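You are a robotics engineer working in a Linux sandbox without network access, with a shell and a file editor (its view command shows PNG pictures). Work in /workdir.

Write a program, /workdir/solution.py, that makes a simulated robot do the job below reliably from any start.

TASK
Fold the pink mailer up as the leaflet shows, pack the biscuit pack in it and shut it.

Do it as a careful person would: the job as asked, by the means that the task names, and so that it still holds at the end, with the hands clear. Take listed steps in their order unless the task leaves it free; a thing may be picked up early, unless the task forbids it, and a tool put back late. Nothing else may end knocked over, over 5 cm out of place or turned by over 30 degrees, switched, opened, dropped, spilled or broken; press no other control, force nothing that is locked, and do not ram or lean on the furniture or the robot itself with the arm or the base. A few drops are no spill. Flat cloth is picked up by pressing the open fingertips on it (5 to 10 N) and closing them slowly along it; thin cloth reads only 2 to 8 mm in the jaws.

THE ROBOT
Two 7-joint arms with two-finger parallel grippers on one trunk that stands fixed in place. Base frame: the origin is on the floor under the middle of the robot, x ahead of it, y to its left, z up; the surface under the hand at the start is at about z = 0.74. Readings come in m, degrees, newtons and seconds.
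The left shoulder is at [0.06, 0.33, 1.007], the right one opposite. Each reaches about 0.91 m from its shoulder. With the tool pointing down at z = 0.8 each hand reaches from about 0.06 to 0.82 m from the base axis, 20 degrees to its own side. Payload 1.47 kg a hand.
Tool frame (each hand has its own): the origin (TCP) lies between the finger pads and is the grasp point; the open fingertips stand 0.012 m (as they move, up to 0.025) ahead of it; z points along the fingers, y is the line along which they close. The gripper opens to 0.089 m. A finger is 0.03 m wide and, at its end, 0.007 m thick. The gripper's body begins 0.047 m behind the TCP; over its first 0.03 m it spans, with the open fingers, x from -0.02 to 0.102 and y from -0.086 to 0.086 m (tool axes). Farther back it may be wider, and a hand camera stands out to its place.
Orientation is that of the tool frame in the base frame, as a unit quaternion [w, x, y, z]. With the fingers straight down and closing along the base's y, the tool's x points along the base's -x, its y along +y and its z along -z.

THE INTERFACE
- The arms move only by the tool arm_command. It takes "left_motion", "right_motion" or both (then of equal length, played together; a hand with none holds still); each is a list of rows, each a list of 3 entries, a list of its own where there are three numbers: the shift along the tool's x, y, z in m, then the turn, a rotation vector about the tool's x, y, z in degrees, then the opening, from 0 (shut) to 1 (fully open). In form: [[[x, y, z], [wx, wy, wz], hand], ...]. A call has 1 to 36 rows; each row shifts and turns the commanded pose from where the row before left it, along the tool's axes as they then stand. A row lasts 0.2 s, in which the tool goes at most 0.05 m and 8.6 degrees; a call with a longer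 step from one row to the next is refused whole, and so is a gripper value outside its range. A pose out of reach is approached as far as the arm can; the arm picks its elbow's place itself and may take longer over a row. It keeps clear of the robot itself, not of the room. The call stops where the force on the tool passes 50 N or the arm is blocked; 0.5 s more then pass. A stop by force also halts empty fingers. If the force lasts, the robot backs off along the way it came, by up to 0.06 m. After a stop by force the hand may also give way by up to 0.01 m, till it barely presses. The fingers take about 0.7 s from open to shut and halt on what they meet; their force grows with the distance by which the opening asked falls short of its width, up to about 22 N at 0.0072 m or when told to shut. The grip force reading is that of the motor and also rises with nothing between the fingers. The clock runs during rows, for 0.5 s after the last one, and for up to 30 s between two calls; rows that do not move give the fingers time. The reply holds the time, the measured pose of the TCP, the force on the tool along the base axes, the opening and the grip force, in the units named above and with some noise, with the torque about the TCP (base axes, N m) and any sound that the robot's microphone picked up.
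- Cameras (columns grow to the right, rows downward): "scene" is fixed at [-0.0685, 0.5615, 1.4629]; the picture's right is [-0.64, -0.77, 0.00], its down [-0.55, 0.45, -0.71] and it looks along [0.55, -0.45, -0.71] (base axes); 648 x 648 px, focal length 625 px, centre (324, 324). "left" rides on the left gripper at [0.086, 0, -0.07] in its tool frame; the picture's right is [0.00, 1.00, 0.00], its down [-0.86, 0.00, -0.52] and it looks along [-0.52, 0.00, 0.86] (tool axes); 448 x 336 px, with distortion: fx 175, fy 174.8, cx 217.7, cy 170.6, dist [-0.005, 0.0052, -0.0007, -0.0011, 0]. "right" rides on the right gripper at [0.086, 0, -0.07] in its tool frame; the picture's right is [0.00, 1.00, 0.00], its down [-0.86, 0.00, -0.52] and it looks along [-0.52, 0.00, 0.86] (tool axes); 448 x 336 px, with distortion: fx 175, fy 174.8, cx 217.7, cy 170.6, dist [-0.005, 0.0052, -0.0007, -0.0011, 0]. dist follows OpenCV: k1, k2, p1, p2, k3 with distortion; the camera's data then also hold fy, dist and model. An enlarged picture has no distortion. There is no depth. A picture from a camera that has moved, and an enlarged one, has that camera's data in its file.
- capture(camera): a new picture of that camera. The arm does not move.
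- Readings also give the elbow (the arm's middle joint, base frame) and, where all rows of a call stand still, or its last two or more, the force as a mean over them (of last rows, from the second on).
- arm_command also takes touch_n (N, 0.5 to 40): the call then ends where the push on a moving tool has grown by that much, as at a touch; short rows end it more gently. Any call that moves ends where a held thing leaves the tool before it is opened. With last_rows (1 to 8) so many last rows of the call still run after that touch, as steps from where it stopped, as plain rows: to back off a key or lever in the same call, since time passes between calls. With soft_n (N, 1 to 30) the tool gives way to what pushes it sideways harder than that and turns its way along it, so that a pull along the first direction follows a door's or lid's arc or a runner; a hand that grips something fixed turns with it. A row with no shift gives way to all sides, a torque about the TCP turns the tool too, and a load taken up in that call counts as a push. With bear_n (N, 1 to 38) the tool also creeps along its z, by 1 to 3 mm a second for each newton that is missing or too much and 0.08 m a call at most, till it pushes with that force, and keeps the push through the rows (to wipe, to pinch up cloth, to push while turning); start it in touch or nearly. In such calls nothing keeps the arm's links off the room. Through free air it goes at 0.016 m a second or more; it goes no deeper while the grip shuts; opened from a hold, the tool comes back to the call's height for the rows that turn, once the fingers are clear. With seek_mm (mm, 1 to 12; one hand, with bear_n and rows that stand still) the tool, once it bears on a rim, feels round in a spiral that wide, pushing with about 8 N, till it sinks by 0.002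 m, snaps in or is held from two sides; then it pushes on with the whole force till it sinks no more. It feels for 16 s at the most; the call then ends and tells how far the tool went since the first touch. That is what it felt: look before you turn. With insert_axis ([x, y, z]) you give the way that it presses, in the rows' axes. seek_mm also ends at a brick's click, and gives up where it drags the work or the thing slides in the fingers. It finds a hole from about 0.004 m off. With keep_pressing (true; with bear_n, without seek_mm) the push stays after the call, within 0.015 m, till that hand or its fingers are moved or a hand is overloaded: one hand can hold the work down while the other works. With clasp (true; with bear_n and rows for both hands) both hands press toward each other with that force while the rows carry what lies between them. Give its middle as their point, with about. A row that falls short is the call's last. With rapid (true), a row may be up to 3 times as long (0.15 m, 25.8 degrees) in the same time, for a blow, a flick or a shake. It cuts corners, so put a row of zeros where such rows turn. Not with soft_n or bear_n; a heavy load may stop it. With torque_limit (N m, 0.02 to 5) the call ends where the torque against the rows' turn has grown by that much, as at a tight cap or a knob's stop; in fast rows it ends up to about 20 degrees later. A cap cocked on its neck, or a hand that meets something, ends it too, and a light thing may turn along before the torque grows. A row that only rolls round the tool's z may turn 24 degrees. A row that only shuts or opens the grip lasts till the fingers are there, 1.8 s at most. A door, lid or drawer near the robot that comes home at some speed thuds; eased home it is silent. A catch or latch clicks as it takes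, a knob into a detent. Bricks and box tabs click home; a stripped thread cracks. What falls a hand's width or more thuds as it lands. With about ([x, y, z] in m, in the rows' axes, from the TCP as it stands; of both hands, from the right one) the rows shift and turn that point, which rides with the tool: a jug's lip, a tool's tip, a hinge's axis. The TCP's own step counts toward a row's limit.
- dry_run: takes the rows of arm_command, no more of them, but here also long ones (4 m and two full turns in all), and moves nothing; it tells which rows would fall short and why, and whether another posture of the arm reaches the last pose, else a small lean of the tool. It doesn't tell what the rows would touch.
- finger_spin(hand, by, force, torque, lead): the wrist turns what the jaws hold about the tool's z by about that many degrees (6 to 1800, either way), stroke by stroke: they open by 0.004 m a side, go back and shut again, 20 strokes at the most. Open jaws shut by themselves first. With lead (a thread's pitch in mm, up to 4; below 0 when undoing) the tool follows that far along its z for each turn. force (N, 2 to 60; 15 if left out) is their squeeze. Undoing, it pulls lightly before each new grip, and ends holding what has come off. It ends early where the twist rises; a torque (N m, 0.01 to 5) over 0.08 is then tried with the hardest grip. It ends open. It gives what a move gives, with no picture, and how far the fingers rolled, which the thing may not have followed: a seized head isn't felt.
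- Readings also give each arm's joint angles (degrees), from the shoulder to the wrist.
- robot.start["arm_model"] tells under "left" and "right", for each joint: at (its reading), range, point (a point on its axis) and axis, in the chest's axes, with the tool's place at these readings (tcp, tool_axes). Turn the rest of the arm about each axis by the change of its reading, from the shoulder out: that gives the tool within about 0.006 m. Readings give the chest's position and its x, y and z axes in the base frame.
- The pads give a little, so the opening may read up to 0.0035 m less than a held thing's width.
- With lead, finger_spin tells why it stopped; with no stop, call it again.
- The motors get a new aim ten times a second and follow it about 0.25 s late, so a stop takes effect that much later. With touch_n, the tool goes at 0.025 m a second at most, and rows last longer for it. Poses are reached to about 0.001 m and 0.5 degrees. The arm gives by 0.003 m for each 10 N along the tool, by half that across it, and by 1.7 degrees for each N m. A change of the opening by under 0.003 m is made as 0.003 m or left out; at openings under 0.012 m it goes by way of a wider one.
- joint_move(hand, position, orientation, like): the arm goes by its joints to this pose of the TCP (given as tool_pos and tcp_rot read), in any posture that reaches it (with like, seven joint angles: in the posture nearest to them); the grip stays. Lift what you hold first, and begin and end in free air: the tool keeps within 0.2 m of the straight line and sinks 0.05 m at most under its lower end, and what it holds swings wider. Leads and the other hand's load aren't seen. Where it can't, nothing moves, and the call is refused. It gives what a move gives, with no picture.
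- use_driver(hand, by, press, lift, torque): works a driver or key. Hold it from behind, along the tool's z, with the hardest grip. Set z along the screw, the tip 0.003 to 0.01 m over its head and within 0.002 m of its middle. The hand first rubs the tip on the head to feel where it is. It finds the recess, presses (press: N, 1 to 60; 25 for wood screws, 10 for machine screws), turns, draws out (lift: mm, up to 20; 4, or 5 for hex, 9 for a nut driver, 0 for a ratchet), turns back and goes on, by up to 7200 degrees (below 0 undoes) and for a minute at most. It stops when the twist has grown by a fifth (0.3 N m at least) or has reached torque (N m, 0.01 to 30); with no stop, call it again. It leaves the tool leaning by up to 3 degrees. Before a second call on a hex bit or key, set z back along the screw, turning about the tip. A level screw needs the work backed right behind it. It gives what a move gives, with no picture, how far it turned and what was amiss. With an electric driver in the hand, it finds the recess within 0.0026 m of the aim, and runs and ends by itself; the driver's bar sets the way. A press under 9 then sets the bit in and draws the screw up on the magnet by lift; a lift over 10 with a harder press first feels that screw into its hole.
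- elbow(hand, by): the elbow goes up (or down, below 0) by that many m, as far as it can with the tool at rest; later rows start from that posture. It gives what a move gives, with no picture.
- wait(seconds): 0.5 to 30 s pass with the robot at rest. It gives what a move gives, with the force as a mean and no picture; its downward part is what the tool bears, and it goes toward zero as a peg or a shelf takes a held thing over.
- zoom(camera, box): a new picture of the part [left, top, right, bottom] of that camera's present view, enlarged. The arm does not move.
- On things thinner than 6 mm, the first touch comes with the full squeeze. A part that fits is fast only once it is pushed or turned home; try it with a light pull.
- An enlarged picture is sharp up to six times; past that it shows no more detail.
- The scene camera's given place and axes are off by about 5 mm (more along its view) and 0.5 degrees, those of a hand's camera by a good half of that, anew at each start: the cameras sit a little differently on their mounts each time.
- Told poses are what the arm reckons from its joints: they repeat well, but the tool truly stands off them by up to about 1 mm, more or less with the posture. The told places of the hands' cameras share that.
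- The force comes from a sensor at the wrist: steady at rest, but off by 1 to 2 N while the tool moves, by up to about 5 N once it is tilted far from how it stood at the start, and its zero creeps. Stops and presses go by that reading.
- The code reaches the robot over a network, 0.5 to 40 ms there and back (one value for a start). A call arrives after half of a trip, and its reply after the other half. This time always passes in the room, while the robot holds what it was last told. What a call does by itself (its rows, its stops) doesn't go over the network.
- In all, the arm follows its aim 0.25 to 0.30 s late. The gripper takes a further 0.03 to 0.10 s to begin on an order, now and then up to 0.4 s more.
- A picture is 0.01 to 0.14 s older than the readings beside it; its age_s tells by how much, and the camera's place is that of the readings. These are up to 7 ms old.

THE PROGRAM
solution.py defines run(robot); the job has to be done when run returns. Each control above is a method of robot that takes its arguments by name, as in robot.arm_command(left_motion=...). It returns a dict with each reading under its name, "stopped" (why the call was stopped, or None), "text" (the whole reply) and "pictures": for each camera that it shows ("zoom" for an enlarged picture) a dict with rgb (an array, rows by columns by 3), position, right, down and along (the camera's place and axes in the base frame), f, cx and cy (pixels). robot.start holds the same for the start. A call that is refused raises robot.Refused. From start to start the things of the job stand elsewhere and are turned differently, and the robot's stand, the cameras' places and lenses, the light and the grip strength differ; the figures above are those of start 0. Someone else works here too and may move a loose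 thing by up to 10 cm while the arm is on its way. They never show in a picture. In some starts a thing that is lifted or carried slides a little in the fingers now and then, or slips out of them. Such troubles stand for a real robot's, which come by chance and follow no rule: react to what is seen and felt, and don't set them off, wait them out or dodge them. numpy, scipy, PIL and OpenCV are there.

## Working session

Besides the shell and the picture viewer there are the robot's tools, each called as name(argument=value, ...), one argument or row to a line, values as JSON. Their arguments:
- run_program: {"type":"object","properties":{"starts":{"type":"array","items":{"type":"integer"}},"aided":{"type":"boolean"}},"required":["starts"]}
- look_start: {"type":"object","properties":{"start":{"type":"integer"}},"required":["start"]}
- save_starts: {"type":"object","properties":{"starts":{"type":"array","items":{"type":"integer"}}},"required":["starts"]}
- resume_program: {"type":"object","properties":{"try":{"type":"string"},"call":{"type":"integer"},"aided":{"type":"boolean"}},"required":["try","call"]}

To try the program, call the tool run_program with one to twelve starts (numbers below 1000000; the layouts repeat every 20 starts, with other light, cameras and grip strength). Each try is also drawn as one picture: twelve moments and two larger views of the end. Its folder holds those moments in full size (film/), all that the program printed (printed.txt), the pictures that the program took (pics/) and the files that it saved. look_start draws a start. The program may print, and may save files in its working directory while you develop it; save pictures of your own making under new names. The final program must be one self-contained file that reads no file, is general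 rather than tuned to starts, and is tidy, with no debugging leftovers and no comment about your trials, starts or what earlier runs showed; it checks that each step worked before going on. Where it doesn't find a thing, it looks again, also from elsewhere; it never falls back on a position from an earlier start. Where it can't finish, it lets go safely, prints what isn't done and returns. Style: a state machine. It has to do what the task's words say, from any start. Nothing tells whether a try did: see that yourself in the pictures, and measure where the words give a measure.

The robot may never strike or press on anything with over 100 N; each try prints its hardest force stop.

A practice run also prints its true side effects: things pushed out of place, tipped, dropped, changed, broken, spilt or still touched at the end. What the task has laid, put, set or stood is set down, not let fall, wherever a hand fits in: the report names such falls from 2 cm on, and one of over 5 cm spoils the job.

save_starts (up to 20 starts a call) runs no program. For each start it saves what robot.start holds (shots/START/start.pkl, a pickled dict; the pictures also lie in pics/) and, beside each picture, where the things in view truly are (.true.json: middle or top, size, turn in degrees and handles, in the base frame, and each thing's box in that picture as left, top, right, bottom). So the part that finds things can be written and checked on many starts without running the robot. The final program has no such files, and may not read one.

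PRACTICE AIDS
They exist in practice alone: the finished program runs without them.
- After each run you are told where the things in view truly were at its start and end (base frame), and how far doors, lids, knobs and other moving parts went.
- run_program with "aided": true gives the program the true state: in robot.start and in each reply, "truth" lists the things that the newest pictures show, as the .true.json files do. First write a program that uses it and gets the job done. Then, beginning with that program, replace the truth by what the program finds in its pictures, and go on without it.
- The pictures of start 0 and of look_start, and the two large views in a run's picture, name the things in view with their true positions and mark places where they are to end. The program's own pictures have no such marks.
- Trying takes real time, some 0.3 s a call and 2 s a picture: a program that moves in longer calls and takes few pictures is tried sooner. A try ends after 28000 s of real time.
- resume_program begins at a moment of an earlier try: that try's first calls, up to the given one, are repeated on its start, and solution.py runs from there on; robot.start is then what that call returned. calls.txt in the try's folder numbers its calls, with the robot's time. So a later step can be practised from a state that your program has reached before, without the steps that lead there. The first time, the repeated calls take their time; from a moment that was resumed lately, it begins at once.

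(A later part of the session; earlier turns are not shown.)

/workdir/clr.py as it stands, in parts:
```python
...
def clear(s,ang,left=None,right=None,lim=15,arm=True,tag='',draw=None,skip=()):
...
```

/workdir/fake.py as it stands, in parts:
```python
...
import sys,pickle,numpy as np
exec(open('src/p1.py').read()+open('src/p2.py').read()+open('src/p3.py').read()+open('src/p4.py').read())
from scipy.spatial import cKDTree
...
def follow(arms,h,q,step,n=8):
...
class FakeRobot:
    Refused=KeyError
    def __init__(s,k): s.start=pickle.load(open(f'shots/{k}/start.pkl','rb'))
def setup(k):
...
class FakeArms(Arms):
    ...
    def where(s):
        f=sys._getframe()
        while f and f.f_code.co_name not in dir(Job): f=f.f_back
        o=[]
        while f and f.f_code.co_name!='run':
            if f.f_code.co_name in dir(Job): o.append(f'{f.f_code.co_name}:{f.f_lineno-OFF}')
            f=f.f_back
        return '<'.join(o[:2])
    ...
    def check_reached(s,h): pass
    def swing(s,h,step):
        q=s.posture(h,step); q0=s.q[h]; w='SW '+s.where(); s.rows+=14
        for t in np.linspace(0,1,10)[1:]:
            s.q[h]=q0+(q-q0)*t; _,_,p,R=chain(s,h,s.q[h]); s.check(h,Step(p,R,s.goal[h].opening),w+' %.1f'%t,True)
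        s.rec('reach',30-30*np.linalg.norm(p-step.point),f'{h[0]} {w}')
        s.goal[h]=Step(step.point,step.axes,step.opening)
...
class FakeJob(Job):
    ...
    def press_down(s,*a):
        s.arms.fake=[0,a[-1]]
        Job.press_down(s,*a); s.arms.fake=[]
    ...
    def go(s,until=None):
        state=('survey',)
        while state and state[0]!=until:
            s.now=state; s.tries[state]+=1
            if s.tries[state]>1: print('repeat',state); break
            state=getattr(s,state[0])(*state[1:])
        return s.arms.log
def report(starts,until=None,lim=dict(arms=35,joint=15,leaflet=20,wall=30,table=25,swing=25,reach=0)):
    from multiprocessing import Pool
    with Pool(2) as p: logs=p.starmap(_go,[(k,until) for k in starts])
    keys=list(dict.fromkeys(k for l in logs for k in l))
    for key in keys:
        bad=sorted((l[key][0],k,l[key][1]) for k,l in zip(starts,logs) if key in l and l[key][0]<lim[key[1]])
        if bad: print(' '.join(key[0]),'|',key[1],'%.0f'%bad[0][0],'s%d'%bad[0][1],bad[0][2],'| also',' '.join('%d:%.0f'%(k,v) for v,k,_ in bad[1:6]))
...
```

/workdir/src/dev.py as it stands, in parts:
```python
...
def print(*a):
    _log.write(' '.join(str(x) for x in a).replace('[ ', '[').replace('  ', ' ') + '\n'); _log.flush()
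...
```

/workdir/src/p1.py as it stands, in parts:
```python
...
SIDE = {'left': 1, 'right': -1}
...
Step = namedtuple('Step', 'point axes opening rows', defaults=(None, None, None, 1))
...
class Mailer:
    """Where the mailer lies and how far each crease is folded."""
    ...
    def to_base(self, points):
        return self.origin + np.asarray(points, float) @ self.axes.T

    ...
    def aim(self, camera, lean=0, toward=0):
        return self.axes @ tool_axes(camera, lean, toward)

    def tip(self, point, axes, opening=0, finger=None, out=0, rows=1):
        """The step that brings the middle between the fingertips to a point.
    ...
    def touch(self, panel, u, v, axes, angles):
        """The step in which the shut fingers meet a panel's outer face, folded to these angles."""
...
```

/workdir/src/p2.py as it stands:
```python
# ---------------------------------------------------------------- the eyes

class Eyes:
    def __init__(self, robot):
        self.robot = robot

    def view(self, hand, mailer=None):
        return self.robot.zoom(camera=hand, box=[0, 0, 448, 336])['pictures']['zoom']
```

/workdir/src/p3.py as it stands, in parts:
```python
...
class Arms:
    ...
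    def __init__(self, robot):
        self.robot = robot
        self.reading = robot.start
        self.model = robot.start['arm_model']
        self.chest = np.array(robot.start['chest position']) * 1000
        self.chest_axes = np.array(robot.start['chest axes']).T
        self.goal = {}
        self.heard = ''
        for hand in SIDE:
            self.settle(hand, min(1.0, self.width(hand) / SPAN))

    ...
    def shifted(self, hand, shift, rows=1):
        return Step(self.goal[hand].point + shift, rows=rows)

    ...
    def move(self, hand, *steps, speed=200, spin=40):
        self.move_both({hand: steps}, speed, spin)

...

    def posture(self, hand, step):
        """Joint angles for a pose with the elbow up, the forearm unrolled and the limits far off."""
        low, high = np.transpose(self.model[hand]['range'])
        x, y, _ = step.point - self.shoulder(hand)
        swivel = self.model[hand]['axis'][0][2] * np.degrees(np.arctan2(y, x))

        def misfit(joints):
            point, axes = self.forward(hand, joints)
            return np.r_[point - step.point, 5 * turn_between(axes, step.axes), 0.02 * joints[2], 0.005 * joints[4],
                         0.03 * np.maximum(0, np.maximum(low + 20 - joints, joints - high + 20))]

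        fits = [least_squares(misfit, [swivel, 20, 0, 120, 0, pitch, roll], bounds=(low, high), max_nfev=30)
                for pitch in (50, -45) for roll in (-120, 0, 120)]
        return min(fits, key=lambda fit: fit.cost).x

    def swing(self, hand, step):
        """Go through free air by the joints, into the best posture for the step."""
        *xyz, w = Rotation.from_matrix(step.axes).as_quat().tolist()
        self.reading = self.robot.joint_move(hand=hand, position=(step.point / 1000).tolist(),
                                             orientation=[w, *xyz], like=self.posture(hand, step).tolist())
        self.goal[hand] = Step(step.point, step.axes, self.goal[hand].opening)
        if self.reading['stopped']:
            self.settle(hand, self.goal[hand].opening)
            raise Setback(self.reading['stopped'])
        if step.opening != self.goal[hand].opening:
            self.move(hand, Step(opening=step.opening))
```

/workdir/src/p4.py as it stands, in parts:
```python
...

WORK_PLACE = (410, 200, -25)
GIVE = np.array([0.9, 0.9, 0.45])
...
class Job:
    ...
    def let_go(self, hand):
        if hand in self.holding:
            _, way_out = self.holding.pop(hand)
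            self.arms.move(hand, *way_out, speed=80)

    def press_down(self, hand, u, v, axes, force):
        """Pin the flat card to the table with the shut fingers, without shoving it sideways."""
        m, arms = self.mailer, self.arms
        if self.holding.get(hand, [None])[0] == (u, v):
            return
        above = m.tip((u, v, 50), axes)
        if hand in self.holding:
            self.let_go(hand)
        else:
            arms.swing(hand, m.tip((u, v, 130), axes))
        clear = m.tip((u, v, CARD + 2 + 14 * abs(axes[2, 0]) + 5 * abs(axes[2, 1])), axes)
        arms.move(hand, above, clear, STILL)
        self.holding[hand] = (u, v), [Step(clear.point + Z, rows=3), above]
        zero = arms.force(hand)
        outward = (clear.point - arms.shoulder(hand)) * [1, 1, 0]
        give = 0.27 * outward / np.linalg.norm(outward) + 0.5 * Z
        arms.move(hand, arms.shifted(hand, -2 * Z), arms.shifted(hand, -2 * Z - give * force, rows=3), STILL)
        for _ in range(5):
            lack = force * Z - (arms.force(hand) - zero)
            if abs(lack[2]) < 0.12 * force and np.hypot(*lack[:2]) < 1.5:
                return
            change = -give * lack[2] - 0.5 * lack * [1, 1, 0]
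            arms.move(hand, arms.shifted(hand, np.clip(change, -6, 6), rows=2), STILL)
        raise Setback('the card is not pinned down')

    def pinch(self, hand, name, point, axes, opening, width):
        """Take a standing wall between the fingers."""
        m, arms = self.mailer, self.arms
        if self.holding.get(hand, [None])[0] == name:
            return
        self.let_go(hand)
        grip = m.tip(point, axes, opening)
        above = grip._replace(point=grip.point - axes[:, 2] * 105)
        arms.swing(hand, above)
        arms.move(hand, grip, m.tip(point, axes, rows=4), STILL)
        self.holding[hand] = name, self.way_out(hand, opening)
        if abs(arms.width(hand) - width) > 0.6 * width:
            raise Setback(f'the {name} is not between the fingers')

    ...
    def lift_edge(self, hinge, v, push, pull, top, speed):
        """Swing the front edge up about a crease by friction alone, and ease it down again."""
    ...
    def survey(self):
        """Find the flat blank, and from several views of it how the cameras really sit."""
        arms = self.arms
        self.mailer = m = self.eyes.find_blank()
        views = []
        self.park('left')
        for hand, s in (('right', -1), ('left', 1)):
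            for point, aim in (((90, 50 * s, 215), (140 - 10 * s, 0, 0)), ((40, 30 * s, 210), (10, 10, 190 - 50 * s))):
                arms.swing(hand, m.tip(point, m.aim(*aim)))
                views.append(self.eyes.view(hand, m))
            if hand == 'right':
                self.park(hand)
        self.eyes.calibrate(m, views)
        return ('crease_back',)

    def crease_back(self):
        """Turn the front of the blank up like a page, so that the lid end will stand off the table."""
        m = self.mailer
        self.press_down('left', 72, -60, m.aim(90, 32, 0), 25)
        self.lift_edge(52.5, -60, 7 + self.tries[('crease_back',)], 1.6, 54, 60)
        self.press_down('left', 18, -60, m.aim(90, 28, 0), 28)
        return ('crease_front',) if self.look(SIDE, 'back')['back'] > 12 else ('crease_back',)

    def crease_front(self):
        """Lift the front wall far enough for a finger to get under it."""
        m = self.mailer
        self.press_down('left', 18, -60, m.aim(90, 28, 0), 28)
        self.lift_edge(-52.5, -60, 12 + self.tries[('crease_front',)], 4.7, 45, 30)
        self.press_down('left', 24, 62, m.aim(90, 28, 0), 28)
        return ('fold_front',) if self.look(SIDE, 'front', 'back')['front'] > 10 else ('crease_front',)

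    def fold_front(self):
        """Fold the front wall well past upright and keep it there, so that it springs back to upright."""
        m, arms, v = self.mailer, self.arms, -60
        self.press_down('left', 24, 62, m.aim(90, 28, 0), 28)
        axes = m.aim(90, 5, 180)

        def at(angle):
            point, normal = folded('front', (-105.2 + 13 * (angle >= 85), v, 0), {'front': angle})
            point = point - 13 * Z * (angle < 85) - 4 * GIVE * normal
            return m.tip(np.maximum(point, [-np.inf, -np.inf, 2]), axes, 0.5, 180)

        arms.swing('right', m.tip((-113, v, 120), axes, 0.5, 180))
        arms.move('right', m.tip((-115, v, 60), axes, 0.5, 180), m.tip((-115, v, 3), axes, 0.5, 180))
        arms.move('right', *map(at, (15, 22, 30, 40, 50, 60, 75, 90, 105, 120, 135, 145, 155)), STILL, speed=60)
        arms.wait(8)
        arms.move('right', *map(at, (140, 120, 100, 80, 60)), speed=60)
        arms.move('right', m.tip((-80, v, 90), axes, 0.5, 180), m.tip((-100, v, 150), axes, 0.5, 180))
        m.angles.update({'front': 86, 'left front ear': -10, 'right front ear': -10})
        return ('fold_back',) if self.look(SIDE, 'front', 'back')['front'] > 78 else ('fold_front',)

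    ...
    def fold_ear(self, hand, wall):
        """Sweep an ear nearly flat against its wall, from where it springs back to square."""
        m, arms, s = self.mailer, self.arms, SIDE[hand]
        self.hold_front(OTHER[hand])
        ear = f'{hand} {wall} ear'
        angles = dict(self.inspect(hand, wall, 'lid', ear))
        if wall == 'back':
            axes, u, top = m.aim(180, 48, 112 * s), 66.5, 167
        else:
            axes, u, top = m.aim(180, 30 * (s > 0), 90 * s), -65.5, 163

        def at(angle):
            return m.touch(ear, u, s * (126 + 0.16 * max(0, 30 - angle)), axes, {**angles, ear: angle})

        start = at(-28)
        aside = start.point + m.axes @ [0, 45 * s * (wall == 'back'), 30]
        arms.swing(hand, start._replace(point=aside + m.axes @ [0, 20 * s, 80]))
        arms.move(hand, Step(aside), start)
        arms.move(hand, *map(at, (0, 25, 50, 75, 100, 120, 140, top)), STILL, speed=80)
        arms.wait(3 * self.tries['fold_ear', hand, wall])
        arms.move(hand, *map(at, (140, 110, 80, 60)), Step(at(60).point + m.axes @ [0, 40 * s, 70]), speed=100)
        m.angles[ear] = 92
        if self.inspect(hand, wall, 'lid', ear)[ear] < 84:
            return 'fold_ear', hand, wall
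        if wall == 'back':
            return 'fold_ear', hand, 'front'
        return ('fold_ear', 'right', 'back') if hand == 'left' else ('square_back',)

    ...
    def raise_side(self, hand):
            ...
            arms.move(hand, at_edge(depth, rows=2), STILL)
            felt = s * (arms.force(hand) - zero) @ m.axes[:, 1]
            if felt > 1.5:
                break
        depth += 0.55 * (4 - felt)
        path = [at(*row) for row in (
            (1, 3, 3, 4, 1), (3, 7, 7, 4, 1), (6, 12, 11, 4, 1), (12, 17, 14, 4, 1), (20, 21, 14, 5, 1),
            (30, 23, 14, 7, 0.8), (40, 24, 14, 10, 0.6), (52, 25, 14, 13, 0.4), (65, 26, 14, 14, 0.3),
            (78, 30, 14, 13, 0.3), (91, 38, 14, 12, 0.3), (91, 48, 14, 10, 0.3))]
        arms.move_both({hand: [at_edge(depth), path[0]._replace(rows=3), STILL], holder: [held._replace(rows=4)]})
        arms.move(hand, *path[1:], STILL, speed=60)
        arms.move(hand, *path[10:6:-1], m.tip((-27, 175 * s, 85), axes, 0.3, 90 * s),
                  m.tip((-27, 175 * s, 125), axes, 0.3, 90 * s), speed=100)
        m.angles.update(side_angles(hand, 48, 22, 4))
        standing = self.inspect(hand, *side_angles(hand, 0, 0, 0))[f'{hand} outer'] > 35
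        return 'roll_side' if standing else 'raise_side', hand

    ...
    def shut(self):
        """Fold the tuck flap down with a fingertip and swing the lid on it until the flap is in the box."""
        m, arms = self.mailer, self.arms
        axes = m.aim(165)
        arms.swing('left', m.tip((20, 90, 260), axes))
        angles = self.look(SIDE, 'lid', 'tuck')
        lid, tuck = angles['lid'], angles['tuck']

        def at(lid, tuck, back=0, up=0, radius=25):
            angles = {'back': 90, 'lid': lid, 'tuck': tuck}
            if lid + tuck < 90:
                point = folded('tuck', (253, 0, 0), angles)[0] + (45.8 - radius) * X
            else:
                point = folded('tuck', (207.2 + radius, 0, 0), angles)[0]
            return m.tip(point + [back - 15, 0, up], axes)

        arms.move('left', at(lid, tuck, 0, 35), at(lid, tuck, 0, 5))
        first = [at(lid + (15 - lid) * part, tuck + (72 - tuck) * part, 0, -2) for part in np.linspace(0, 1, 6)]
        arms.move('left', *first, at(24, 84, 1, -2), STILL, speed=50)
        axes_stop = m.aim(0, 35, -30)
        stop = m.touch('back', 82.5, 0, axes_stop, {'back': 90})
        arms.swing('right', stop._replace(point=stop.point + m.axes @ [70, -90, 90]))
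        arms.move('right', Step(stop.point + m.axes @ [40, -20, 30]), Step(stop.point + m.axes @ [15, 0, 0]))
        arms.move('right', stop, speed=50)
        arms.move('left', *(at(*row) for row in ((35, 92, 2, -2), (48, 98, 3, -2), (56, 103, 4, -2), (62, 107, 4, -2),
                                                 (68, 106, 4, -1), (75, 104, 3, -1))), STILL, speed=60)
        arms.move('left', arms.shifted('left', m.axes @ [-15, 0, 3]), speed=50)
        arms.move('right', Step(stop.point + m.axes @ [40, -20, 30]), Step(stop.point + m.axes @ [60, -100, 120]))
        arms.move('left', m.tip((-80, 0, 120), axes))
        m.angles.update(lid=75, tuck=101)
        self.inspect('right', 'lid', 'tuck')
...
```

```bash
cd /workdir
python - <<'EOF'
s=open('src/p4.py').read()
def rep(a,b,n=1):
    global s
    assert s.count(a)>=1,a
    s=s.replace(a,b)
rep("WORK_PLACE = (410, 200, -25)","WORK_PLACE = (410, 210, -27)")
rep("""        above = m.tip((u, v, 50), axes)
        if hand in self.holding:
            self.let_go(hand)
        else:
            arms.swing(hand, m.tip((u, v, 130), axes))
""","""        above = m.tip((u, v, 50), axes)
        away = above._replace(point=above.point - 90 * axes[:, 2])
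        if hand in self.holding:
            arms.move(hand, *self.holding.pop(hand)[1][:2], speed=80)
        else:
            arms.swing(hand, away, above)
""")
rep("[Step(clear.point + Z, rows=3), above]","[Step(clear.point + Z, rows=3), above, away]")
rep("self.press_down('left', 72, -60, m.aim(90, 32, 0), 25)","self.press_down('left', 72, -58, m.aim(-35, 40, 55), 25)")
rep("self.press_down('left', 18, -60, m.aim(90, 28, 0), 28)","self.press_down('left', 16, -56, m.aim(-35, 40, 55), 28)")
rep("self.press_down('left', 24, 62, m.aim(90, 28, 0), 28)","self.press_down('left', 20, 64, m.aim(-25, 38, 65), 28)")
rep("self.lift_edge(52.5, -60,","self.lift_edge(52.5, -66,")
rep("self.lift_edge(-52.5, -60,","self.lift_edge(-52.5, -66,")
rep("m, arms, v = self.mailer, self.arms, -60","m, arms, v = self.mailer, self.arms, -66")
rep("""        arms.swing(hand, above)
        arms.move(hand, grip,""","""        arms.swing(hand, above._replace(point=above.point + m.axes @ [-20, 70 * SIDE[hand], 30]), grip)
        arms.move(hand, above, grip,""")
rep("arms.swing(hand, start._replace(point=aside + m.axes @ [0, 20 * s, 80]))","arms.swing(hand, start._replace(point=aside + m.axes @ [-20, 70 * s, 80]), start)")
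rep("(78, 30, 14, 13, 0.3), (91, 38, 14, 12, 0.3), (91, 48, 14, 10, 0.3))]","(78, 30, 14, 13, 0.25), (91, 38, 14, 12, 0.2), (91, 48, 14, 10, 0.17))]")
rep("axes = m.aim(165)","axes = m.aim(160)")
rep("(140 - 10 * s, 0, 0)","(130 - 20 * s, 0, 0)")
rep("""        axes_stop = m.aim(0, 35, -30)
        stop = m.touch('back', 82.5, 0, axes_stop, {'back': 90})
        arms.swing('right', stop._replace(point=stop.point + m.axes @ [70, -90, 90]))
        arms.move('right', Step(stop.point + m.axes @ [40, -20, 30]),""","""        stop = m.touch('back', 82.5, 0, m.aim(0, 35, -30), {'back': 90})
        arms.move('right', arms.shifted('right', m.axes @ [0, -90, 0]))
        arms.swing('right', stop._replace(point=stop.point + m.axes @ [60, -200, 130]), stop)
        arms.move('right', Step(stop.point + m.axes @ [60, -100, 50]), Step(stop.point + m.axes @ [40, -20, 30]),""")
open('src/p4.py','w').write(s)
s=open('src/p3.py').read()
rep('''    def posture(self, hand, step):
        """Joint angles for a pose with the elbow up, the forearm unrolled and the limits far off."""''','''    def posture(self, hand, step, seed=None):
        """Joint angles for a pose with the elbow up, the forearm unrolled and the limits far off."""''')
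rep('''        fits = [least_squares(misfit, [swivel, 20, 0, 120, 0, pitch, roll], bounds=(low, high), max_nfev=30)
                for pitch in (50, -45) for roll in (-120, 0, 120)]
''','''        seeds = [[swivel, 20, 0, 120, 0, pitch, roll] for pitch in (50, -45) for roll in (-120, 0, 120)]
        fits = [least_squares(misfit, joints, bounds=(low, high), max_nfev=30)
                for joints in (seeds if seed is None else [seed])]
''')
rep('''    def swing(self, hand, step):
        """Go through free air by the joints, into the best posture for the step."""
''','''    def swing(self, hand, step, work=None):
        """Go through free air by the joints, into the posture that suits the work to follow."""
        like = self.posture(hand, step, work and self.posture(hand, work))
''')
rep("like=self.posture(hand, step).tolist())","like=like.tolist())")
open('src/p3.py','w').write(s)
s=open('fake.py').read()
rep("def swing(s,h,step):\n        q=s.posture(h,step);","def swing(s,h,step,work=None):\n        q=s.posture(h,step,work and s.posture(h,work)); V and print(s.job.now,s.where(),h,q);")
rep("_cp={}","_cp={};V=0")
open('fake.py','w').write(s)
EOF
cat > t.py <<'EOF'
from fake import *
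import fake
report([0,1,6,8,12,16])
fake.V=1; FakeJob(8).go()
EOF
export OMP_NUM_THREADS=1 OPENBLAS_NUM_THREADS=1; time python t.py
```

```text
survey | wall -25 s8 r SW survey:206 0.1 | also 
crease_back | table 21 s0 l press_down:86<press_down:-175 | also 1:21 6:21 8:21 12:21 16:21
crease_front | arms 25 s0 l.knuckle/r.knuckle lift_edge:191<crease_front:225 | also 12:25 16:25 6:27 8:28 1:28
crease_front | table 24 s0 l press_down:86<press_down:-175 | also 1:24 6:24 8:24 12:24 16:24
carry | wall -18 s8 r SW pinch:103<hold_front:120 1.0 | also 
carry | swing 12 s12 r.finger/right wing SW pinch:103<hold_front:120 0.6 | also 0:19 16:23 6:25
fold_ear right back | joint 7 s6 r.q4 SW fold_ear:312 1.0 | also 1:8 8:8 0:8 16:8 12:8
raise_side right | arms 22 s0 l.box/r.knuckle raise_side:374 | also 1:22 6:22 8:22 12:22 16:22
raise_side left | arms 26 s0 l.knuckle/r.body raise_side:374 | also 1:26 6:26 8:26 12:26 16:26
shut | arms 32 s16 l.body/r.knuckle shut:507 | also 6:32 0:32 8:32 1:32 12:32
('survey',) park:45<survey:203 left [-22. -21.   0. 132.  -0.  69. 118.]
('survey',) survey:206 right [  43.   -1.   -0.  117.    0.   65. -103.]
('survey',) survey:206 right [ 49. -12.  -0. 132.   2.  51.  42.]
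('survey',) park:45<survey:209 right [  28.  -18.   -0.  126.    0.   72. -102.]
('survey',) survey:206 left [ 35. -10.   0. 125.  -0.  64. 141.]
('survey',) survey:206 left [ 41. -24.  -0. 142.   1.  52.  47.]
('crease_back',) press_down:79<press_down:-175 left [ 22.  15.   1. 118.  42.  67. -41.]
('crease_back',) lift_edge:180<crease_back:217 right [ 66. -18.   0. 150.  -6.  46. -16.]
('crease_front',) lift_edge:180<crease_front:225 right [ 66. -18.   0. 150.  -6.  46. -16.]
('fold_front',) fold_front:240 right [ 66. -18.   0. 150.  -6.  46. -16.]
('fold_back',) press_down:79<press_down:-175 right [ -12.    3.   -0.  158. -115.  -50.   24.]
('fold_back',) fold_back:276 left [ 18. -32.   0. 144.  -0.  68. 145.]
('carry',) park:45<carry:283 left [-22. -21.   0. 132.  -0.  69. 118.]
('carry',) pinch:103<hold_front:120 right [ 49. -43.  -0. 163.   6.  54. -40.]
('carry',) inspect:143<carry:290 left [ -2.  -8.   0. 123.  -0.  64. 131.]
('fold_ear', 'left', 'back') fold_ear:312 left [-26.  34.   1.  91.  39.  85. 113.]
('fold_ear', 'left', 'back') inspect:143<fold_ear:318 left [ -2.  -8.   0. 123.  -0.  64. 131.]
('fold_ear', 'left', 'front') fold_ear:312 left [-28.   5.   0. 125.  17.  76. 117.]
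('fold_ear', 'left', 'front') inspect:143<fold_ear:318 left [ -2.  -8.   0. 123.  -0.  64. 131.]
('fold_ear', 'right', 'back') clear_away:129<let_go_of_front:124 right [ 54.   3.   0. 112.   0.  66. -99.]
('fold_ear', 'right', 'back') pinch:103<hold_front:117 left [-18.  -6.  -0. 131.  15.  69.  38.]
('fold_ear', 'right', 'back') fold_ear:312 right [  51.   -6.   -0.  173.   13.  -35. -116.]
('fold_ear', 'right', 'back') inspect:143<fold_ear:318 right [ 54.   3.   0. 112.   0.  66. -99.]
('fold_ear', 'right', 'front') fold_ear:312 right [ 68.   2.   0. 128.   0.  50. -85.]
('fold_ear', 'right', 'front') inspect:143<fold_ear:318 right [ 54.   3.   0. 112.   0.  66. -99.]
('raise_side', 'right') inspect:143<raise_side:378 right [ 54.   3.   0. 112.   0.  66. -99.]
('roll_side', 'right') inspect:143<roll_side:411 right [ 54.   3.   0. 112.   0.  66. -99.]
('raise_side', 'left') pinch:103<hold_for_side:342 right [ 61.   5.   0. 119.   0.  56. -92.]
('raise_side', 'left') clear_away:129<hold_for_side:343 left [ -2.  -8.   0. 123.  -0.  64. 131.]
('raise_side', 'left') inspect:143<raise_side:378 left [ -2.  -8.   0. 123.  -0.  64. 131.]
('roll_side', 'left') inspect:143<roll_side:411 left [ -2.  -8.   0. 123.  -0.  64. 131.]
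('fold_wing', 'left') fold_wing:429 left [ -26.   51.    6.   65.   34.  111. -138.]
('fold_wing', 'left') inspect:143<fold_wing:436 left [ -2.  -8.   0. 123.  -0.  64. 131.]
('fold_wing', 'right') pinch:103<hold_front:117 left [-18.  -6.  -0. 131.  15.  69.  38.]
('fold_wing', 'right') clear_away:129<hold_front:118 right [ 54.   3.   0. 112.   0.  66. -99.]
('fold_wing', 'right') fold_wing:429 right [ 21.  10.   0. 162. -46. -54.   7.]
('fold_wing', 'right') inspect:143<fold_wing:436 right [ 54.   3.   0. 112.   0.  66. -99.]
('fold_tuck',) inspect:143<fold_tuck:456 right [ 54.   3.   0. 112.   0.  66. -99.]
('pack',) pack:463 left [-15.   1.  -0. 112.  -0.  66. 108.]
('pack',) park:45<pack:464 right [  28.  -18.   -0.  126.    0.   72. -102.]
('pack',) pack:472 right [ 10.  -6.  -0. 140.   0.  46.  -5.]
('pack',) inspect:143<pack:486 right [ 54.   3.   0. 112.   0.  66. -99.]
('shut',) shut:493 left [  7. -13.   0. 121.  -0.  72. 140.]
('shut',) shut:510 right [ 23.   9.   0. 118.  38.  66.  30.]
('shut',) inspect:143<shut:519 right [ 54.   3.   0. 112.   0.  66. -99.]
real	0m45.865s
user	1m19.396s
sys	0m0.096s
```

```bash
cd /workdir && cat > t2.py <<'EOF'
import pickle,numpy as np,cv2
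exec(open('src/p1.py').read())
ims=[]
for k in (0,1,6,7,8,9,13,16,19):
    p=pickle.load(open(f'shots/{k}/start.pkl','rb'))['pictures']['scene']; im=p['rgb'][:,:,::-1].copy()
    def pr(P):
        d=np.asarray(P,float)-p['position']; z=d@p['along']
        return np.stack([p['cx']+p['f']*(d@p['right'])/z,p['cy']+p['f']*(d@p['down'])/z],-1).astype(np.int32)
    for y,c in((-.4,(0,255,0)),(-.5,(0,0,255)),(-.6,(255,0,0)),(-.7,(255,255,0))):
        cv2.polylines(im,[pr([[.1,y,.74],[.9,y,.74]])],False,c,1)
    m=Mailer(410,210,-27); cv2.polylines(im,[pr(m.to_base([[-54,-206,0],[54,-206,0],[54,206,0],[-54,206,0]])/1000)],True,(255,0,255),1)
    cv2.putText(im,str(k),(10,30),0,1,(0,0,255),2); ims.append(cv2.resize(im,(500,500),interpolation=cv2.INTER_AREA))
cv2.imwrite('v/a.png',np.vstack([np.hstack(ims[i:i+3]) for i in(0,3,6)]))
EOF
python t2.py
```

```text
(no output)
```

View /workdir/v/a.png

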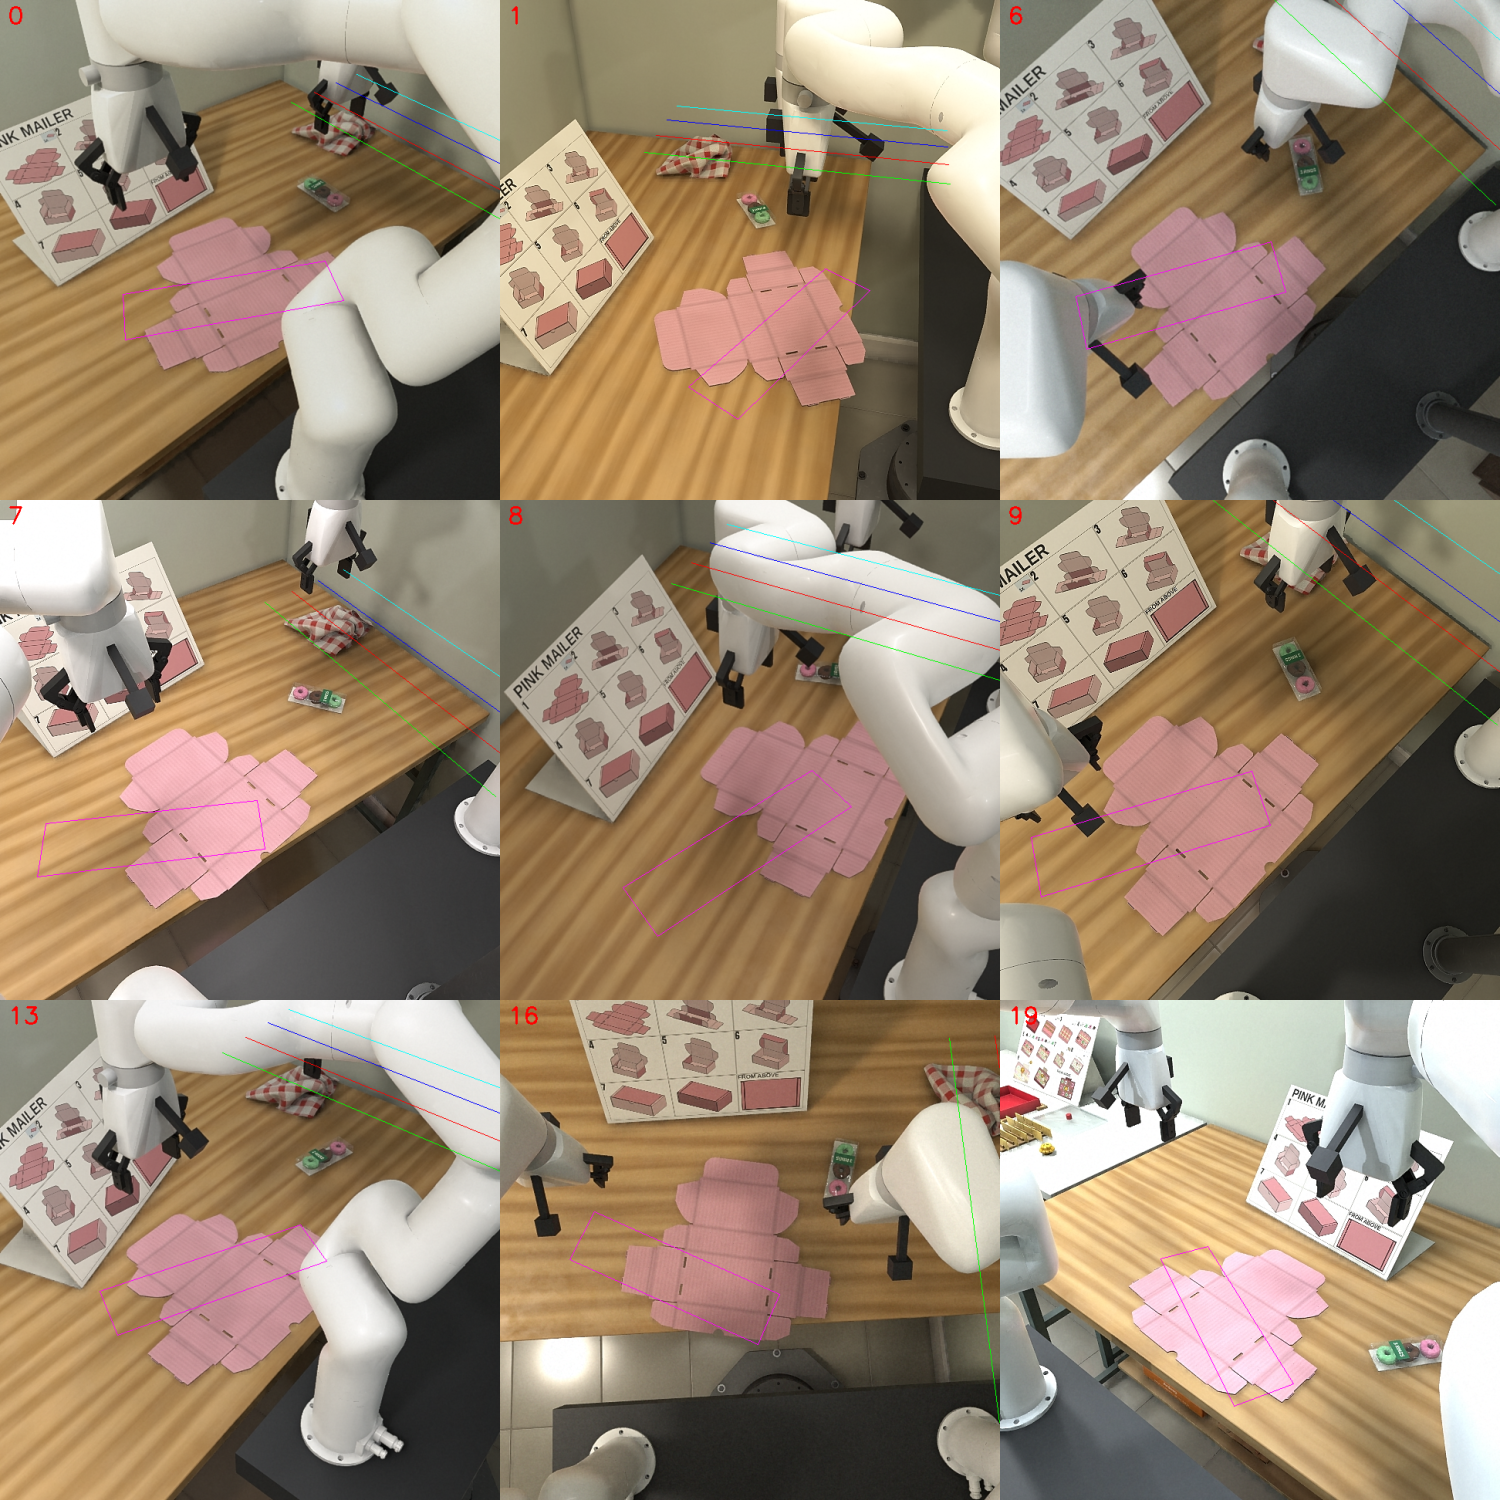

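```bash
cd /workdir && python - <<'EOF'
def rep(a,b,n=1):
    global s
    assert s.count(a)>=1,a
    s=s.replace(a,b)
s=open('fake.py').read()
rep("+490,f'","+640-m0.origin[1],f'")
open('fake.py','w').write(s)
s=open('src/p4.py').read()
rep("aside + m.axes @ [-20, 70 * s, 80]","aside + m.axes @ [10, 30 * s, 150]")
rep("[-20, 70 * SIDE[hand], 30]","[-35, 70 * SIDE[hand], 50]")
open('src/p4.py','w').write(s)
EOF
cat > t.py <<'EOF'
from fake import *
import fake
report([0,1,6,8,12,13])
EOF
export OMP_NUM_THREADS=1 OPENBLAS_NUM_THREADS=1; time python t.py; ./B "STOP_AT=lambda s,j: sum(j.tries.values())-len(j.tries)>=1"
```

```text
survey | wall 25 s13 r SW park:45<survey:209 1.0 | also 
crease_back | table 21 s0 l press_down:86<press_down:-175 | also 1:21 6:21 8:21 12:21 13:21
crease_front | arms 25 s0 l.knuckle/r.knuckle lift_edge:191<crease_front:225 | also 12:25 13:25 6:27 8:28 1:28
crease_front | table 24 s0 l press_down:86<press_down:-175 | also 1:24 6:24 8:24 12:24 13:24
carry | swing 14 s12 r.finger/right wing SW pinch:103<hold_front:120 0.4 | also 13:20 0:21 6:24
fold_ear right back | wall 26 s13 r SW fold_ear:312 1.0 | also 
raise_side right | arms 22 s0 l.box/r.knuckle raise_side:374 | also 1:22 6:22 8:22 12:22 13:22
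raise_side left | arms 26 s0 l.knuckle/r.body raise_side:374 | also 1:26 6:26 8:26 12:26 13:26
pack | wall 25 s13 r SW park:45<pack:464 1.0 | also 
shut | arms 32 s6 l.body/r.knuckle shut:507 | also 0:32 8:32 1:32 12:32 13:32
shut | wall 28 s13 r shut:509 | also 
real	0m37.803s
user	1m14.222s
sys	0m0.066s
```

run_program(
  starts=[0,8],
  aided=true,
)

```text
start 0: the program ran to its end; ended at 283 s after 147 calls; force stops 0; side effects: mailer front is still touched; picture: runs/045_start0/film.png
truly, at the start (base frame, m): pink mailer middle [0.37, 0.193, 0.741], turned -100.0 degrees; biscuit pack middle [0.523, -0.147, 0.75], turned 0.0 degrees; pink mailer inside top [0.374, 0.192, 0.743], turned -100.0 degrees; pink mailer right inner wall middle [0.339, 0.016, 0.741], turned to 0.0 degrees (shut 90.0, open 0.0); pink mailer right back ear middle [0.427, 0.068, 0.741], turned to 0.0 degrees (shut 90.0, open 0.0); pink mailer right lid wing middle [0.507, 0.066, 0.741], turned to 0.0 degrees (shut 90.0, open 0.0); pink mailer right wall top middle [0.344, 0.045, 0.741], turned to 0.0 degrees (shut 90.0, open 0.0); pink mailer right outer wall middle [0.349, 0.075, 0.741], turned to -0.0 degrees (shut 90.0, open 0.0); pink mailer left wall top middle [0.396, 0.34, 0.741], turned to 0.0 degrees (shut 90.0, open 0.0); pink mailer left inner wall middle [0.401, 0.369, 0.741], turned to 0.0 degrees (shut 90.0, open 0.0); pink mailer left outer wall middle [0.39, 0.311, 0.741], turned to -0.0 degrees (shut 90.0, open 0.0); pink mailer left back ear middle [0.466, 0.29, 0.741], turned to 0.0 degrees (shut 90.0, open 0.0); pink mailer left front ear middle [0.313, 0.317, 0.741], turned to -0.0 degrees (shut 90.0, open 0.0); pink mailer right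 front ear middle [0.274, 0.095, 0.741], turned to -0.0 degrees (shut 90.0, open 0.0); pink mailer left lid wing middle [0.542, 0.265, 0.741], turned to 0.0 degrees (shut 90.0, open 0.0); pink mailer lid middle [0.524, 0.166, 0.741], turned to -0.0 degrees (shut 90.0, open 0.0)
truly, at the end (base frame, m): pink mailer middle [0.41, 0.209, 0.742], turned -117.0 degrees; biscuit pack middle [0.523, -0.147, 0.75], turned 0.0 degrees; pink mailer inside top [0.413, 0.207, 0.743], turned -117.0 degrees; pink mailer left front ear middle [0.424, 0.302, 0.768], turned to 92.6 degrees (shut 90.0, open 0.0); pink mailer front wall middle [0.363, 0.233, 0.769], turned to 89.6 degrees (shut 90.0, open 0.0); pink mailer left back ear middle [0.478, 0.274, 0.768], turned to 92.9 degrees (shut 90.0, open 0.0); pink mailer left outer wall middle [0.464, 0.316, 0.742], turned to 0.3 degrees (shut 90.0, open 0.0); pink mailer left wall top middle [0.478, 0.343, 0.742], turned to -0.0 degrees (shut 90.0, open 0.0); pink mailer back wall middle [0.458, 0.185, 0.768], turned to 87.3 degrees (shut 90.0, open 0.0); pink mailer left lid wing middle [0.507, 0.273, 0.846], turned to 0.0 degrees (shut 90.0, open 0.0); pink mailer lid middle [0.461, 0.183, 0.845], turned to 1.2 degrees (shut 90.0, open 0.0); pink mailer left inner wall middle [0.491, 0.369, 0.743], turned to -0.0 degrees (shut 90.0, open 0.0); pink mailer right front ear middle [0.343, 0.142, 0.767], turned to 89.5 degrees (shut 90.0, open 0.0); pink mailer right lid wing middle [0.415, 0.093, 0.846], turned to 0.3 degrees (shut 90.0, open 0.0); pink mailer right inner wall middle [0.371, 0.133, 0.771], turned to 107.5 degrees (shut 90.0, open 0.0); pink mailer right wall top middle [0.369, 0.129, 0.796], turned to 69.9 degrees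 (shut 90.0, open 0.0)
truly, parts that move: pink mailer right inner wall turns from 90 (shut) to 0 (open) degrees: 0 at the start, 0 to 108.8 on the way, 107.5 at the end; pink mailer right back ear turns from 90 (shut) to 0 (open) degrees: 0 at the start, -39.3 to 163.8 on the way, 89.8 at the end; pink mailer right lid wing turns from 90 (shut) to 0 (open) degrees: 0 at the start, 0 to 0.4 on the way, 0.3 at the end; pink mailer right wall top turns from 90 (shut) to 0 (open) degrees: 0 at the start, 0 to 98.7 on the way, 69.9 at the end; pink mailer right outer wall turns from 90 (shut) to 0 (open) degrees: -0 at the start, -0.2 to 90.5 on the way, 90.4 at the end; pink mailer left wall top turns from 90 (shut) to 0 (open) degrees: 0 at the start, 0 to 0 on the way, -0 at the end; pink mailer left inner wall turns from 90 (shut) to 0 (open) degrees: 0 at the start, 0 to 0 on the way, -0 at the end; pink mailer left outer wall turns from 90 (shut) to 0 (open) degrees: -0 at the start, -0 to 2.6 on the way, 0.3 at the end

start 8: the program ran to its end; ended at 58 s after 34 calls; force stops 0; side effects: mailer is still touched; picture: runs/045_start8/film.png
truly, at the start (base frame, m): pink mailer middle [0.312, 0.044, 0.741], turned -94.0 degrees; biscuit pack middle [0.453, -0.262, 0.75], turned -165.0 degrees; pink mailer inside top [0.316, 0.044, 0.743], turned -94.0 degrees; pink mailer left lid wing middle [0.475, 0.135, 0.741], turned to 0.0 degrees (shut 90.0, open 0.0); pink mailer left back ear middle [0.397, 0.152, 0.741], turned to 0.0 degrees (shut 90.0, open 0.0); pink mailer lid middle [0.468, 0.034, 0.741], turned to -0.0 degrees (shut 90.0, open 0.0); pink mailer back wall middle [0.391, 0.039, 0.741], turned to -0.0 degrees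 (shut 90.0, open 0.0); pink mailer left outer wall middle [0.32, 0.164, 0.741], turned to -0.0 degrees (shut 90.0, open 0.0); pink mailer left wall top middle [0.322, 0.194, 0.741], turned to 0.0 degrees (shut 90.0, open 0.0); pink mailer tuck flap middle [0.541, 0.029, 0.741], turned to -0.0 degrees (shut 90.0, open 0.0); pink mailer left inner wall middle [0.324, 0.223, 0.741], turned to 0.0 degrees (shut 90.0, open 0.0); pink mailer right inner wall middle [0.3, -0.134, 0.741], turned to 0.0 degrees (shut 90.0, open 0.0); pink mailer right back ear middle [0.382, -0.073, 0.741], turned to 0.0 degrees (shut 90.0, open 0.0); pink mailer right wall top middle [0.302, -0.105, 0.741], turned to 0.0 degrees (shut 90.0, open 0.0); pink mailer right lid wing middle [0.462, -0.067, 0.741], turned to 0.0 degrees (shut 90.0, open 0.0); pink mailer right outer wall middle [0.304, -0.075, 0.741], turned to -0.0 degrees (shut 90.0, open 0.0)
truly, at the end (base frame, m): pink mailer middle [0.311, 0.045, 0.741], turned -94.0 degrees; biscuit pack middle [0.453, -0.262, 0.75], turned -165.0 degrees; pink mailer inside top [0.315, 0.044, 0.743], turned -94.0 degrees; pink mailer back wall middle [0.39, 0.04, 0.742], turned to 0.1 degrees (shut 90.0, open 0.0); pink mailer right outer wall middle [0.304, -0.075, 0.741], turned to 0.0 degrees (shut 90.0, open 0.0); pink mailer right back ear middle [0.382, -0.073, 0.742], turned to 0.1 degrees (shut 90.0, open 0.0); pink mailer right wall top middle [0.302, -0.105, 0.742], turned to -0.0 degrees (shut 90.0, open 0.0); pink mailer front wall middle [0.233, 0.05, 0.742], turned to 0.0 degrees (shut 90.0, open 0.0); pink mailer right front ear middle [0.227, -0.063, 0.742], turned to 0.0 degrees (shut 90.0, open 0.0); pink mailer right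 inner wall middle [0.3, -0.134, 0.742], turned to -0.0 degrees (shut 90.0, open 0.0); pink mailer lid middle [0.468, 0.034, 0.742], turned to 0.1 degrees (shut 90.0, open 0.0); pink mailer right lid wing middle [0.462, -0.067, 0.742], turned to 0.1 degrees (shut 90.0, open 0.0); pink mailer left back ear middle [0.396, 0.152, 0.742], turned to 0.1 degrees (shut 90.0, open 0.0); pink mailer left outer wall middle [0.319, 0.164, 0.742], turned to 0.0 degrees (shut 90.0, open 0.0); pink mailer left front ear middle [0.241, 0.162, 0.742], turned to -0.0 degrees (shut 90.0, open 0.0); pink mailer left wall top middle [0.321, 0.194, 0.742], turned to -0.0 degrees (shut 90.0, open 0.0)
truly, parts that move: pink mailer left lid wing turns from 90 (shut) to 0 (open) degrees: 0 at the start, 0 to 0.1 on the way, 0.1 at the end; pink mailer left back ear turns from 90 (shut) to 0 (open) degrees: 0 at the start, 0 to 0.1 on the way, 0.1 at the end; pink mailer lid turns from 90 (shut) to 0 (open) degrees: -0 at the start, -0 to 0.1 on the way, 0.1 at the end; pink mailer back wall turns from 90 (shut) to 0 (open) degrees: -0 at the start, -0 to 0.1 on the way, 0.1 at the end; pink mailer left outer wall turns from 90 (shut) to 0 (open) degrees: -0 at the start, -0 to -0 on the way, 0 at the end; pink mailer left wall top turns from 90 (shut) to 0 (open) degrees: 0 at the start, 0 to 0 on the way, -0 at the end; pink mailer tuck flap turns from 90 (shut) to 0 (open) degrees: -0 at the start, -0 to -0 on the way, -0 at the end; pink mailer left inner wall turns from 90 (shut) to 0 (open) degrees: 0 at the start, 0 to 0 on the way, 0 at the end
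```

```bash
cd /workdir && cat runs/045_start0/log.txt; cat runs/045_start8/log.txt
```

```text
== survey call 0 t=0
 jm l [-22 -21  0 132  0 69 118] [0 0 0 0 0 0 0]
 jm r [50 26  0 81  0 74 -90] [-3 0 4 0 -2 0 1]
 jm r [55 16 0 99 -1 56 56] [0 0 0 0 0 0 0]
 jm r [ 28 -18  0 127  0  72 -102] [1 0 -1 0 0 0 0]
 jm l [14 -10  0 126  0 64 114] [-2 0 2 0 0 0 0]
 jm l [15 -26  0 143  7 55 11] [0 0 0 0 0 0 0]
== crease_back call 12 t=21
 jm l [ 5 22  1 108 30 81 -53] [1 0 -1 0 0 0 0]
  14 l [1.3 1.5 0.3] w0.0
  15 l [2.2 0.2 25.5] w0.0
  16 l [0.5 1.3 26.7] w0.0
 jm r [68 13  0 115 -6 51 -8] [-3 0 3 0 -1 0 1]
 look 20 370 193 -10 t0 
  23 r [-7. -0.8 1.8] w46.3
  24 r [-8.4 -2.1 2.5] w46.8
  25 r [-6.1 -1.9 5. ] w46.3
  26 r [-5.7 -1.7 2.7] w46.3
  28 l [1.3 1.6 0. ] w0.0
  29 l [1.2 1.4 0. ] w0.0
  30 l [2.2 -3. 31.4] w0.0
  31 l [0.4 0.3 30.4] w0.0
 look 33 369 193 -10 t0 B=19
== crease_front call 33 t=53
 jm r [68 13  0 115 -6 51 -8] [-4 0 4 0 -1 0 1]
 look 36 369 193 -10 t0 
  40 r [-0.5 -0.8 2.4] w45.2
  41 r [-9.1 -2.4 6.1] w47.2
  42 r [-12.4 -2.6  5.4] w48.0
  43 r [-13.1 -3.5  5. ] w48.0
  44 r [-9. -3.3 3. ] w47.2
  46 l [1.2 1.3 0. ] w0.0
  47 l [1.1 1.3 -0.3] w0.0
  48 l [2.4 -2.1 31.8] w0.0
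  49 l [1.2 1.3 27.5] w0.0
 look 51 370 193 -10 t0 F=17
== fold_front call 51 t=77
 jm r [68 13  0 115 -6 51 -8] [-3 0 4 0 -1 0 1]
  54 r [-4.2 -3.5 11. ] w46.3
 look 59 372 193 -9 t0 F=85 LFE=-9 RFE=-9
== fold_back call 59 t=96
 jm r [20  9  0 150 -85 -39 31] [0 0 0 0 0 0 0]
  63 r [0.9 4.4 22.7] w0.0
  64 r [0.2 -0.2 29.9] w0.0
  65 l [1.3 1.7 0. ] w0.0
  66 l [4.1 0.2 1. ] w0.0
  67 l [4.4 1.1 0.6] w0.0
  68 l [5.5 4.1 22.5] w0.0
 jm l [-7 -19  0 134  0 65 114] [-2 0 1 0 1 0 -1]
 look 73 371 193 -9 t0 B=89 LBE=-17 RBE=-17
== carry call 73 t=138
 jm l [-22 -21  0 132  0 69 118] [0 0 0 0 0 0 0]
 jm r [61 -11  0 136  4 48 -22] [-3 0 3 0 1 0 -1]
 jm l [-2 -8  0 123  0 64 131] [-1 0 0 0 0 0 0]
 look 81 409 209 -27 t0 B=87 F=90
== fold_ear left back call 81 t=155
 look 82 409 209 -27 t0 
 jm l [-22 27  1 92 42 88 120] [0 0 0 0 0 0 0]
  84 l [0.9 2.5 0.7] w0.0
  85 l [-0.5 2.5 0.5] w0.0
  87 l [0.3 1.6 0.6] w0.0
 jm l [-2 -8  0 123  0 64 131] [-3 0 3 0 0 0 0]
 look 89 409 209 -27 t0 B=80 LBE=93
== fold_ear left front call 89 t=171
 look 90 409 209 -27 t0 
 jm l [-22 -3  0 122 19 84 125] [9 0 -8 0 0 0 0]
  92 l [0.2 1.6 0.5] w0.0
  93 l [0.8 2. 0.5] w0.0
 jm l [-2 -8  0 123  0 64 131] [1 0 -1 0 0 0 0]
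 look 97 409 209 -27 t0 LFE=93
== fold_ear right back call 97 t=186
 jm r [54  2  0 112  0 65 -99] [-1 0 1 0 0 0 0]
 jm l [-19 -9  0 132 14 73 38] [4 0 -3 0 0 0 1]
 look 104 410 209 -27 t0 
 jm r [ 45 -15  2 163  15 -16 -122] [-4 0 2 0 -6 0 5]
 jm r [54  3  0 112  0 65 -99] [0 0 0 0 0 0 0]
 look 111 410 209 -27 t0 B=78 RBE=94
== fold_ear right front call 111 t=218
 look 112 410 209 -27 t0 
 jm r [64  4  0 114  0 62 -89] [-6 0 6 0 0 0 0]
 jm r [54  3  0 112  0 65 -99] [0 0 0 0 0 0 0]
 look 119 410 209 -27 t0 RFE=93
== square_back call 119 t=232
 look 120 410 209 -27 t0 
 look 124 410 209 -27 t0 B=88
== raise_side right call 124 t=240
 look 125 410 209 -27 t0 
  130 r [0.4 -2.8 0. ] w88.8
  131 l [-0.6 4.6 0.5] w2.8 r [0.5 -3.8 0.1] w88.8
  132 r [0.2 0.2 1.8] w14.8
 jm r [54  3  0 112  0 65 -99] [-5 0 5 0 0 0 0]
 look 136 410 209 -27 t1 RI=2 RO=43 RT=25
== roll_side right call 136 t=259
  138 r [0.2 -0.6 3.5] w34.9
  139 r [-0.6 2.6 0.5] w13.6
  140 r [-0.3 -3.5 12.9] w13.2
  141 r [-1.9 -6.4 18.3] w13.2
  142 r [-1.6 -7.3 22.4] w13.2
  143 r [-0.8 -8.1 23.9] w13.6
  144 r [-1.2 -7.8 18. ] w9.2
 jm r [54  3  0 112  0 65 -99] [-5 0 5 0 0 0 0]
 look 147 410 209 -27 t0 RBE=90 RFE=90 RI=108 RO=90 RT=70
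== roll_side right call 147 t=283
end t=283 410 209 -27 t0 
== survey call 0 t=0
 jm l [-22 -21  0 132  0 69 118] [2 0 -2 0 0 0 0]
 jm r [ 43  -1  0 117  0  65 -103] [2 0 -2 0 0 0 0]
 jm r [49 -12  0 132  2 51 42] [-4 0 4 0 1 0 0]
 jm r [ 28 -18  0 126  0  72 -102] [1 0 -1 0 -1 0 1]
 jm l [35 -9  0 125  0 64 141] [-1 0 1 0 0 0 0]
 jm l [41 -23  0 142  1 52 47] [-2 0 1 0 0 0 0]
== crease_back call 12 t=24
 jm l [22 15  1 118 42 67 -41] [4 0 -4 0 1 1 0]
  15 l [-0.5 -2.2 22.8] w0.0
  16 l [-0.4 -1. 25.4] w0.0
 jm r [66 -18  0 150 -6 46 -15] [-2 0 2 0 1 0 -1]
 look 20 312 44 -4 t0 
  24 r [0.1 0.5 1.5] w44.9
  25 r [-21.7  2.2  4.8] w48.8
  31 l [-2.1 -2.8 30.3] w0.0
  32 l [-0.3 -0.4 27.8] w0.0
 look 34 311 45 -4 t0 
== crease_back call 34 t=58
end t=58 311 45 -4 t0 
```

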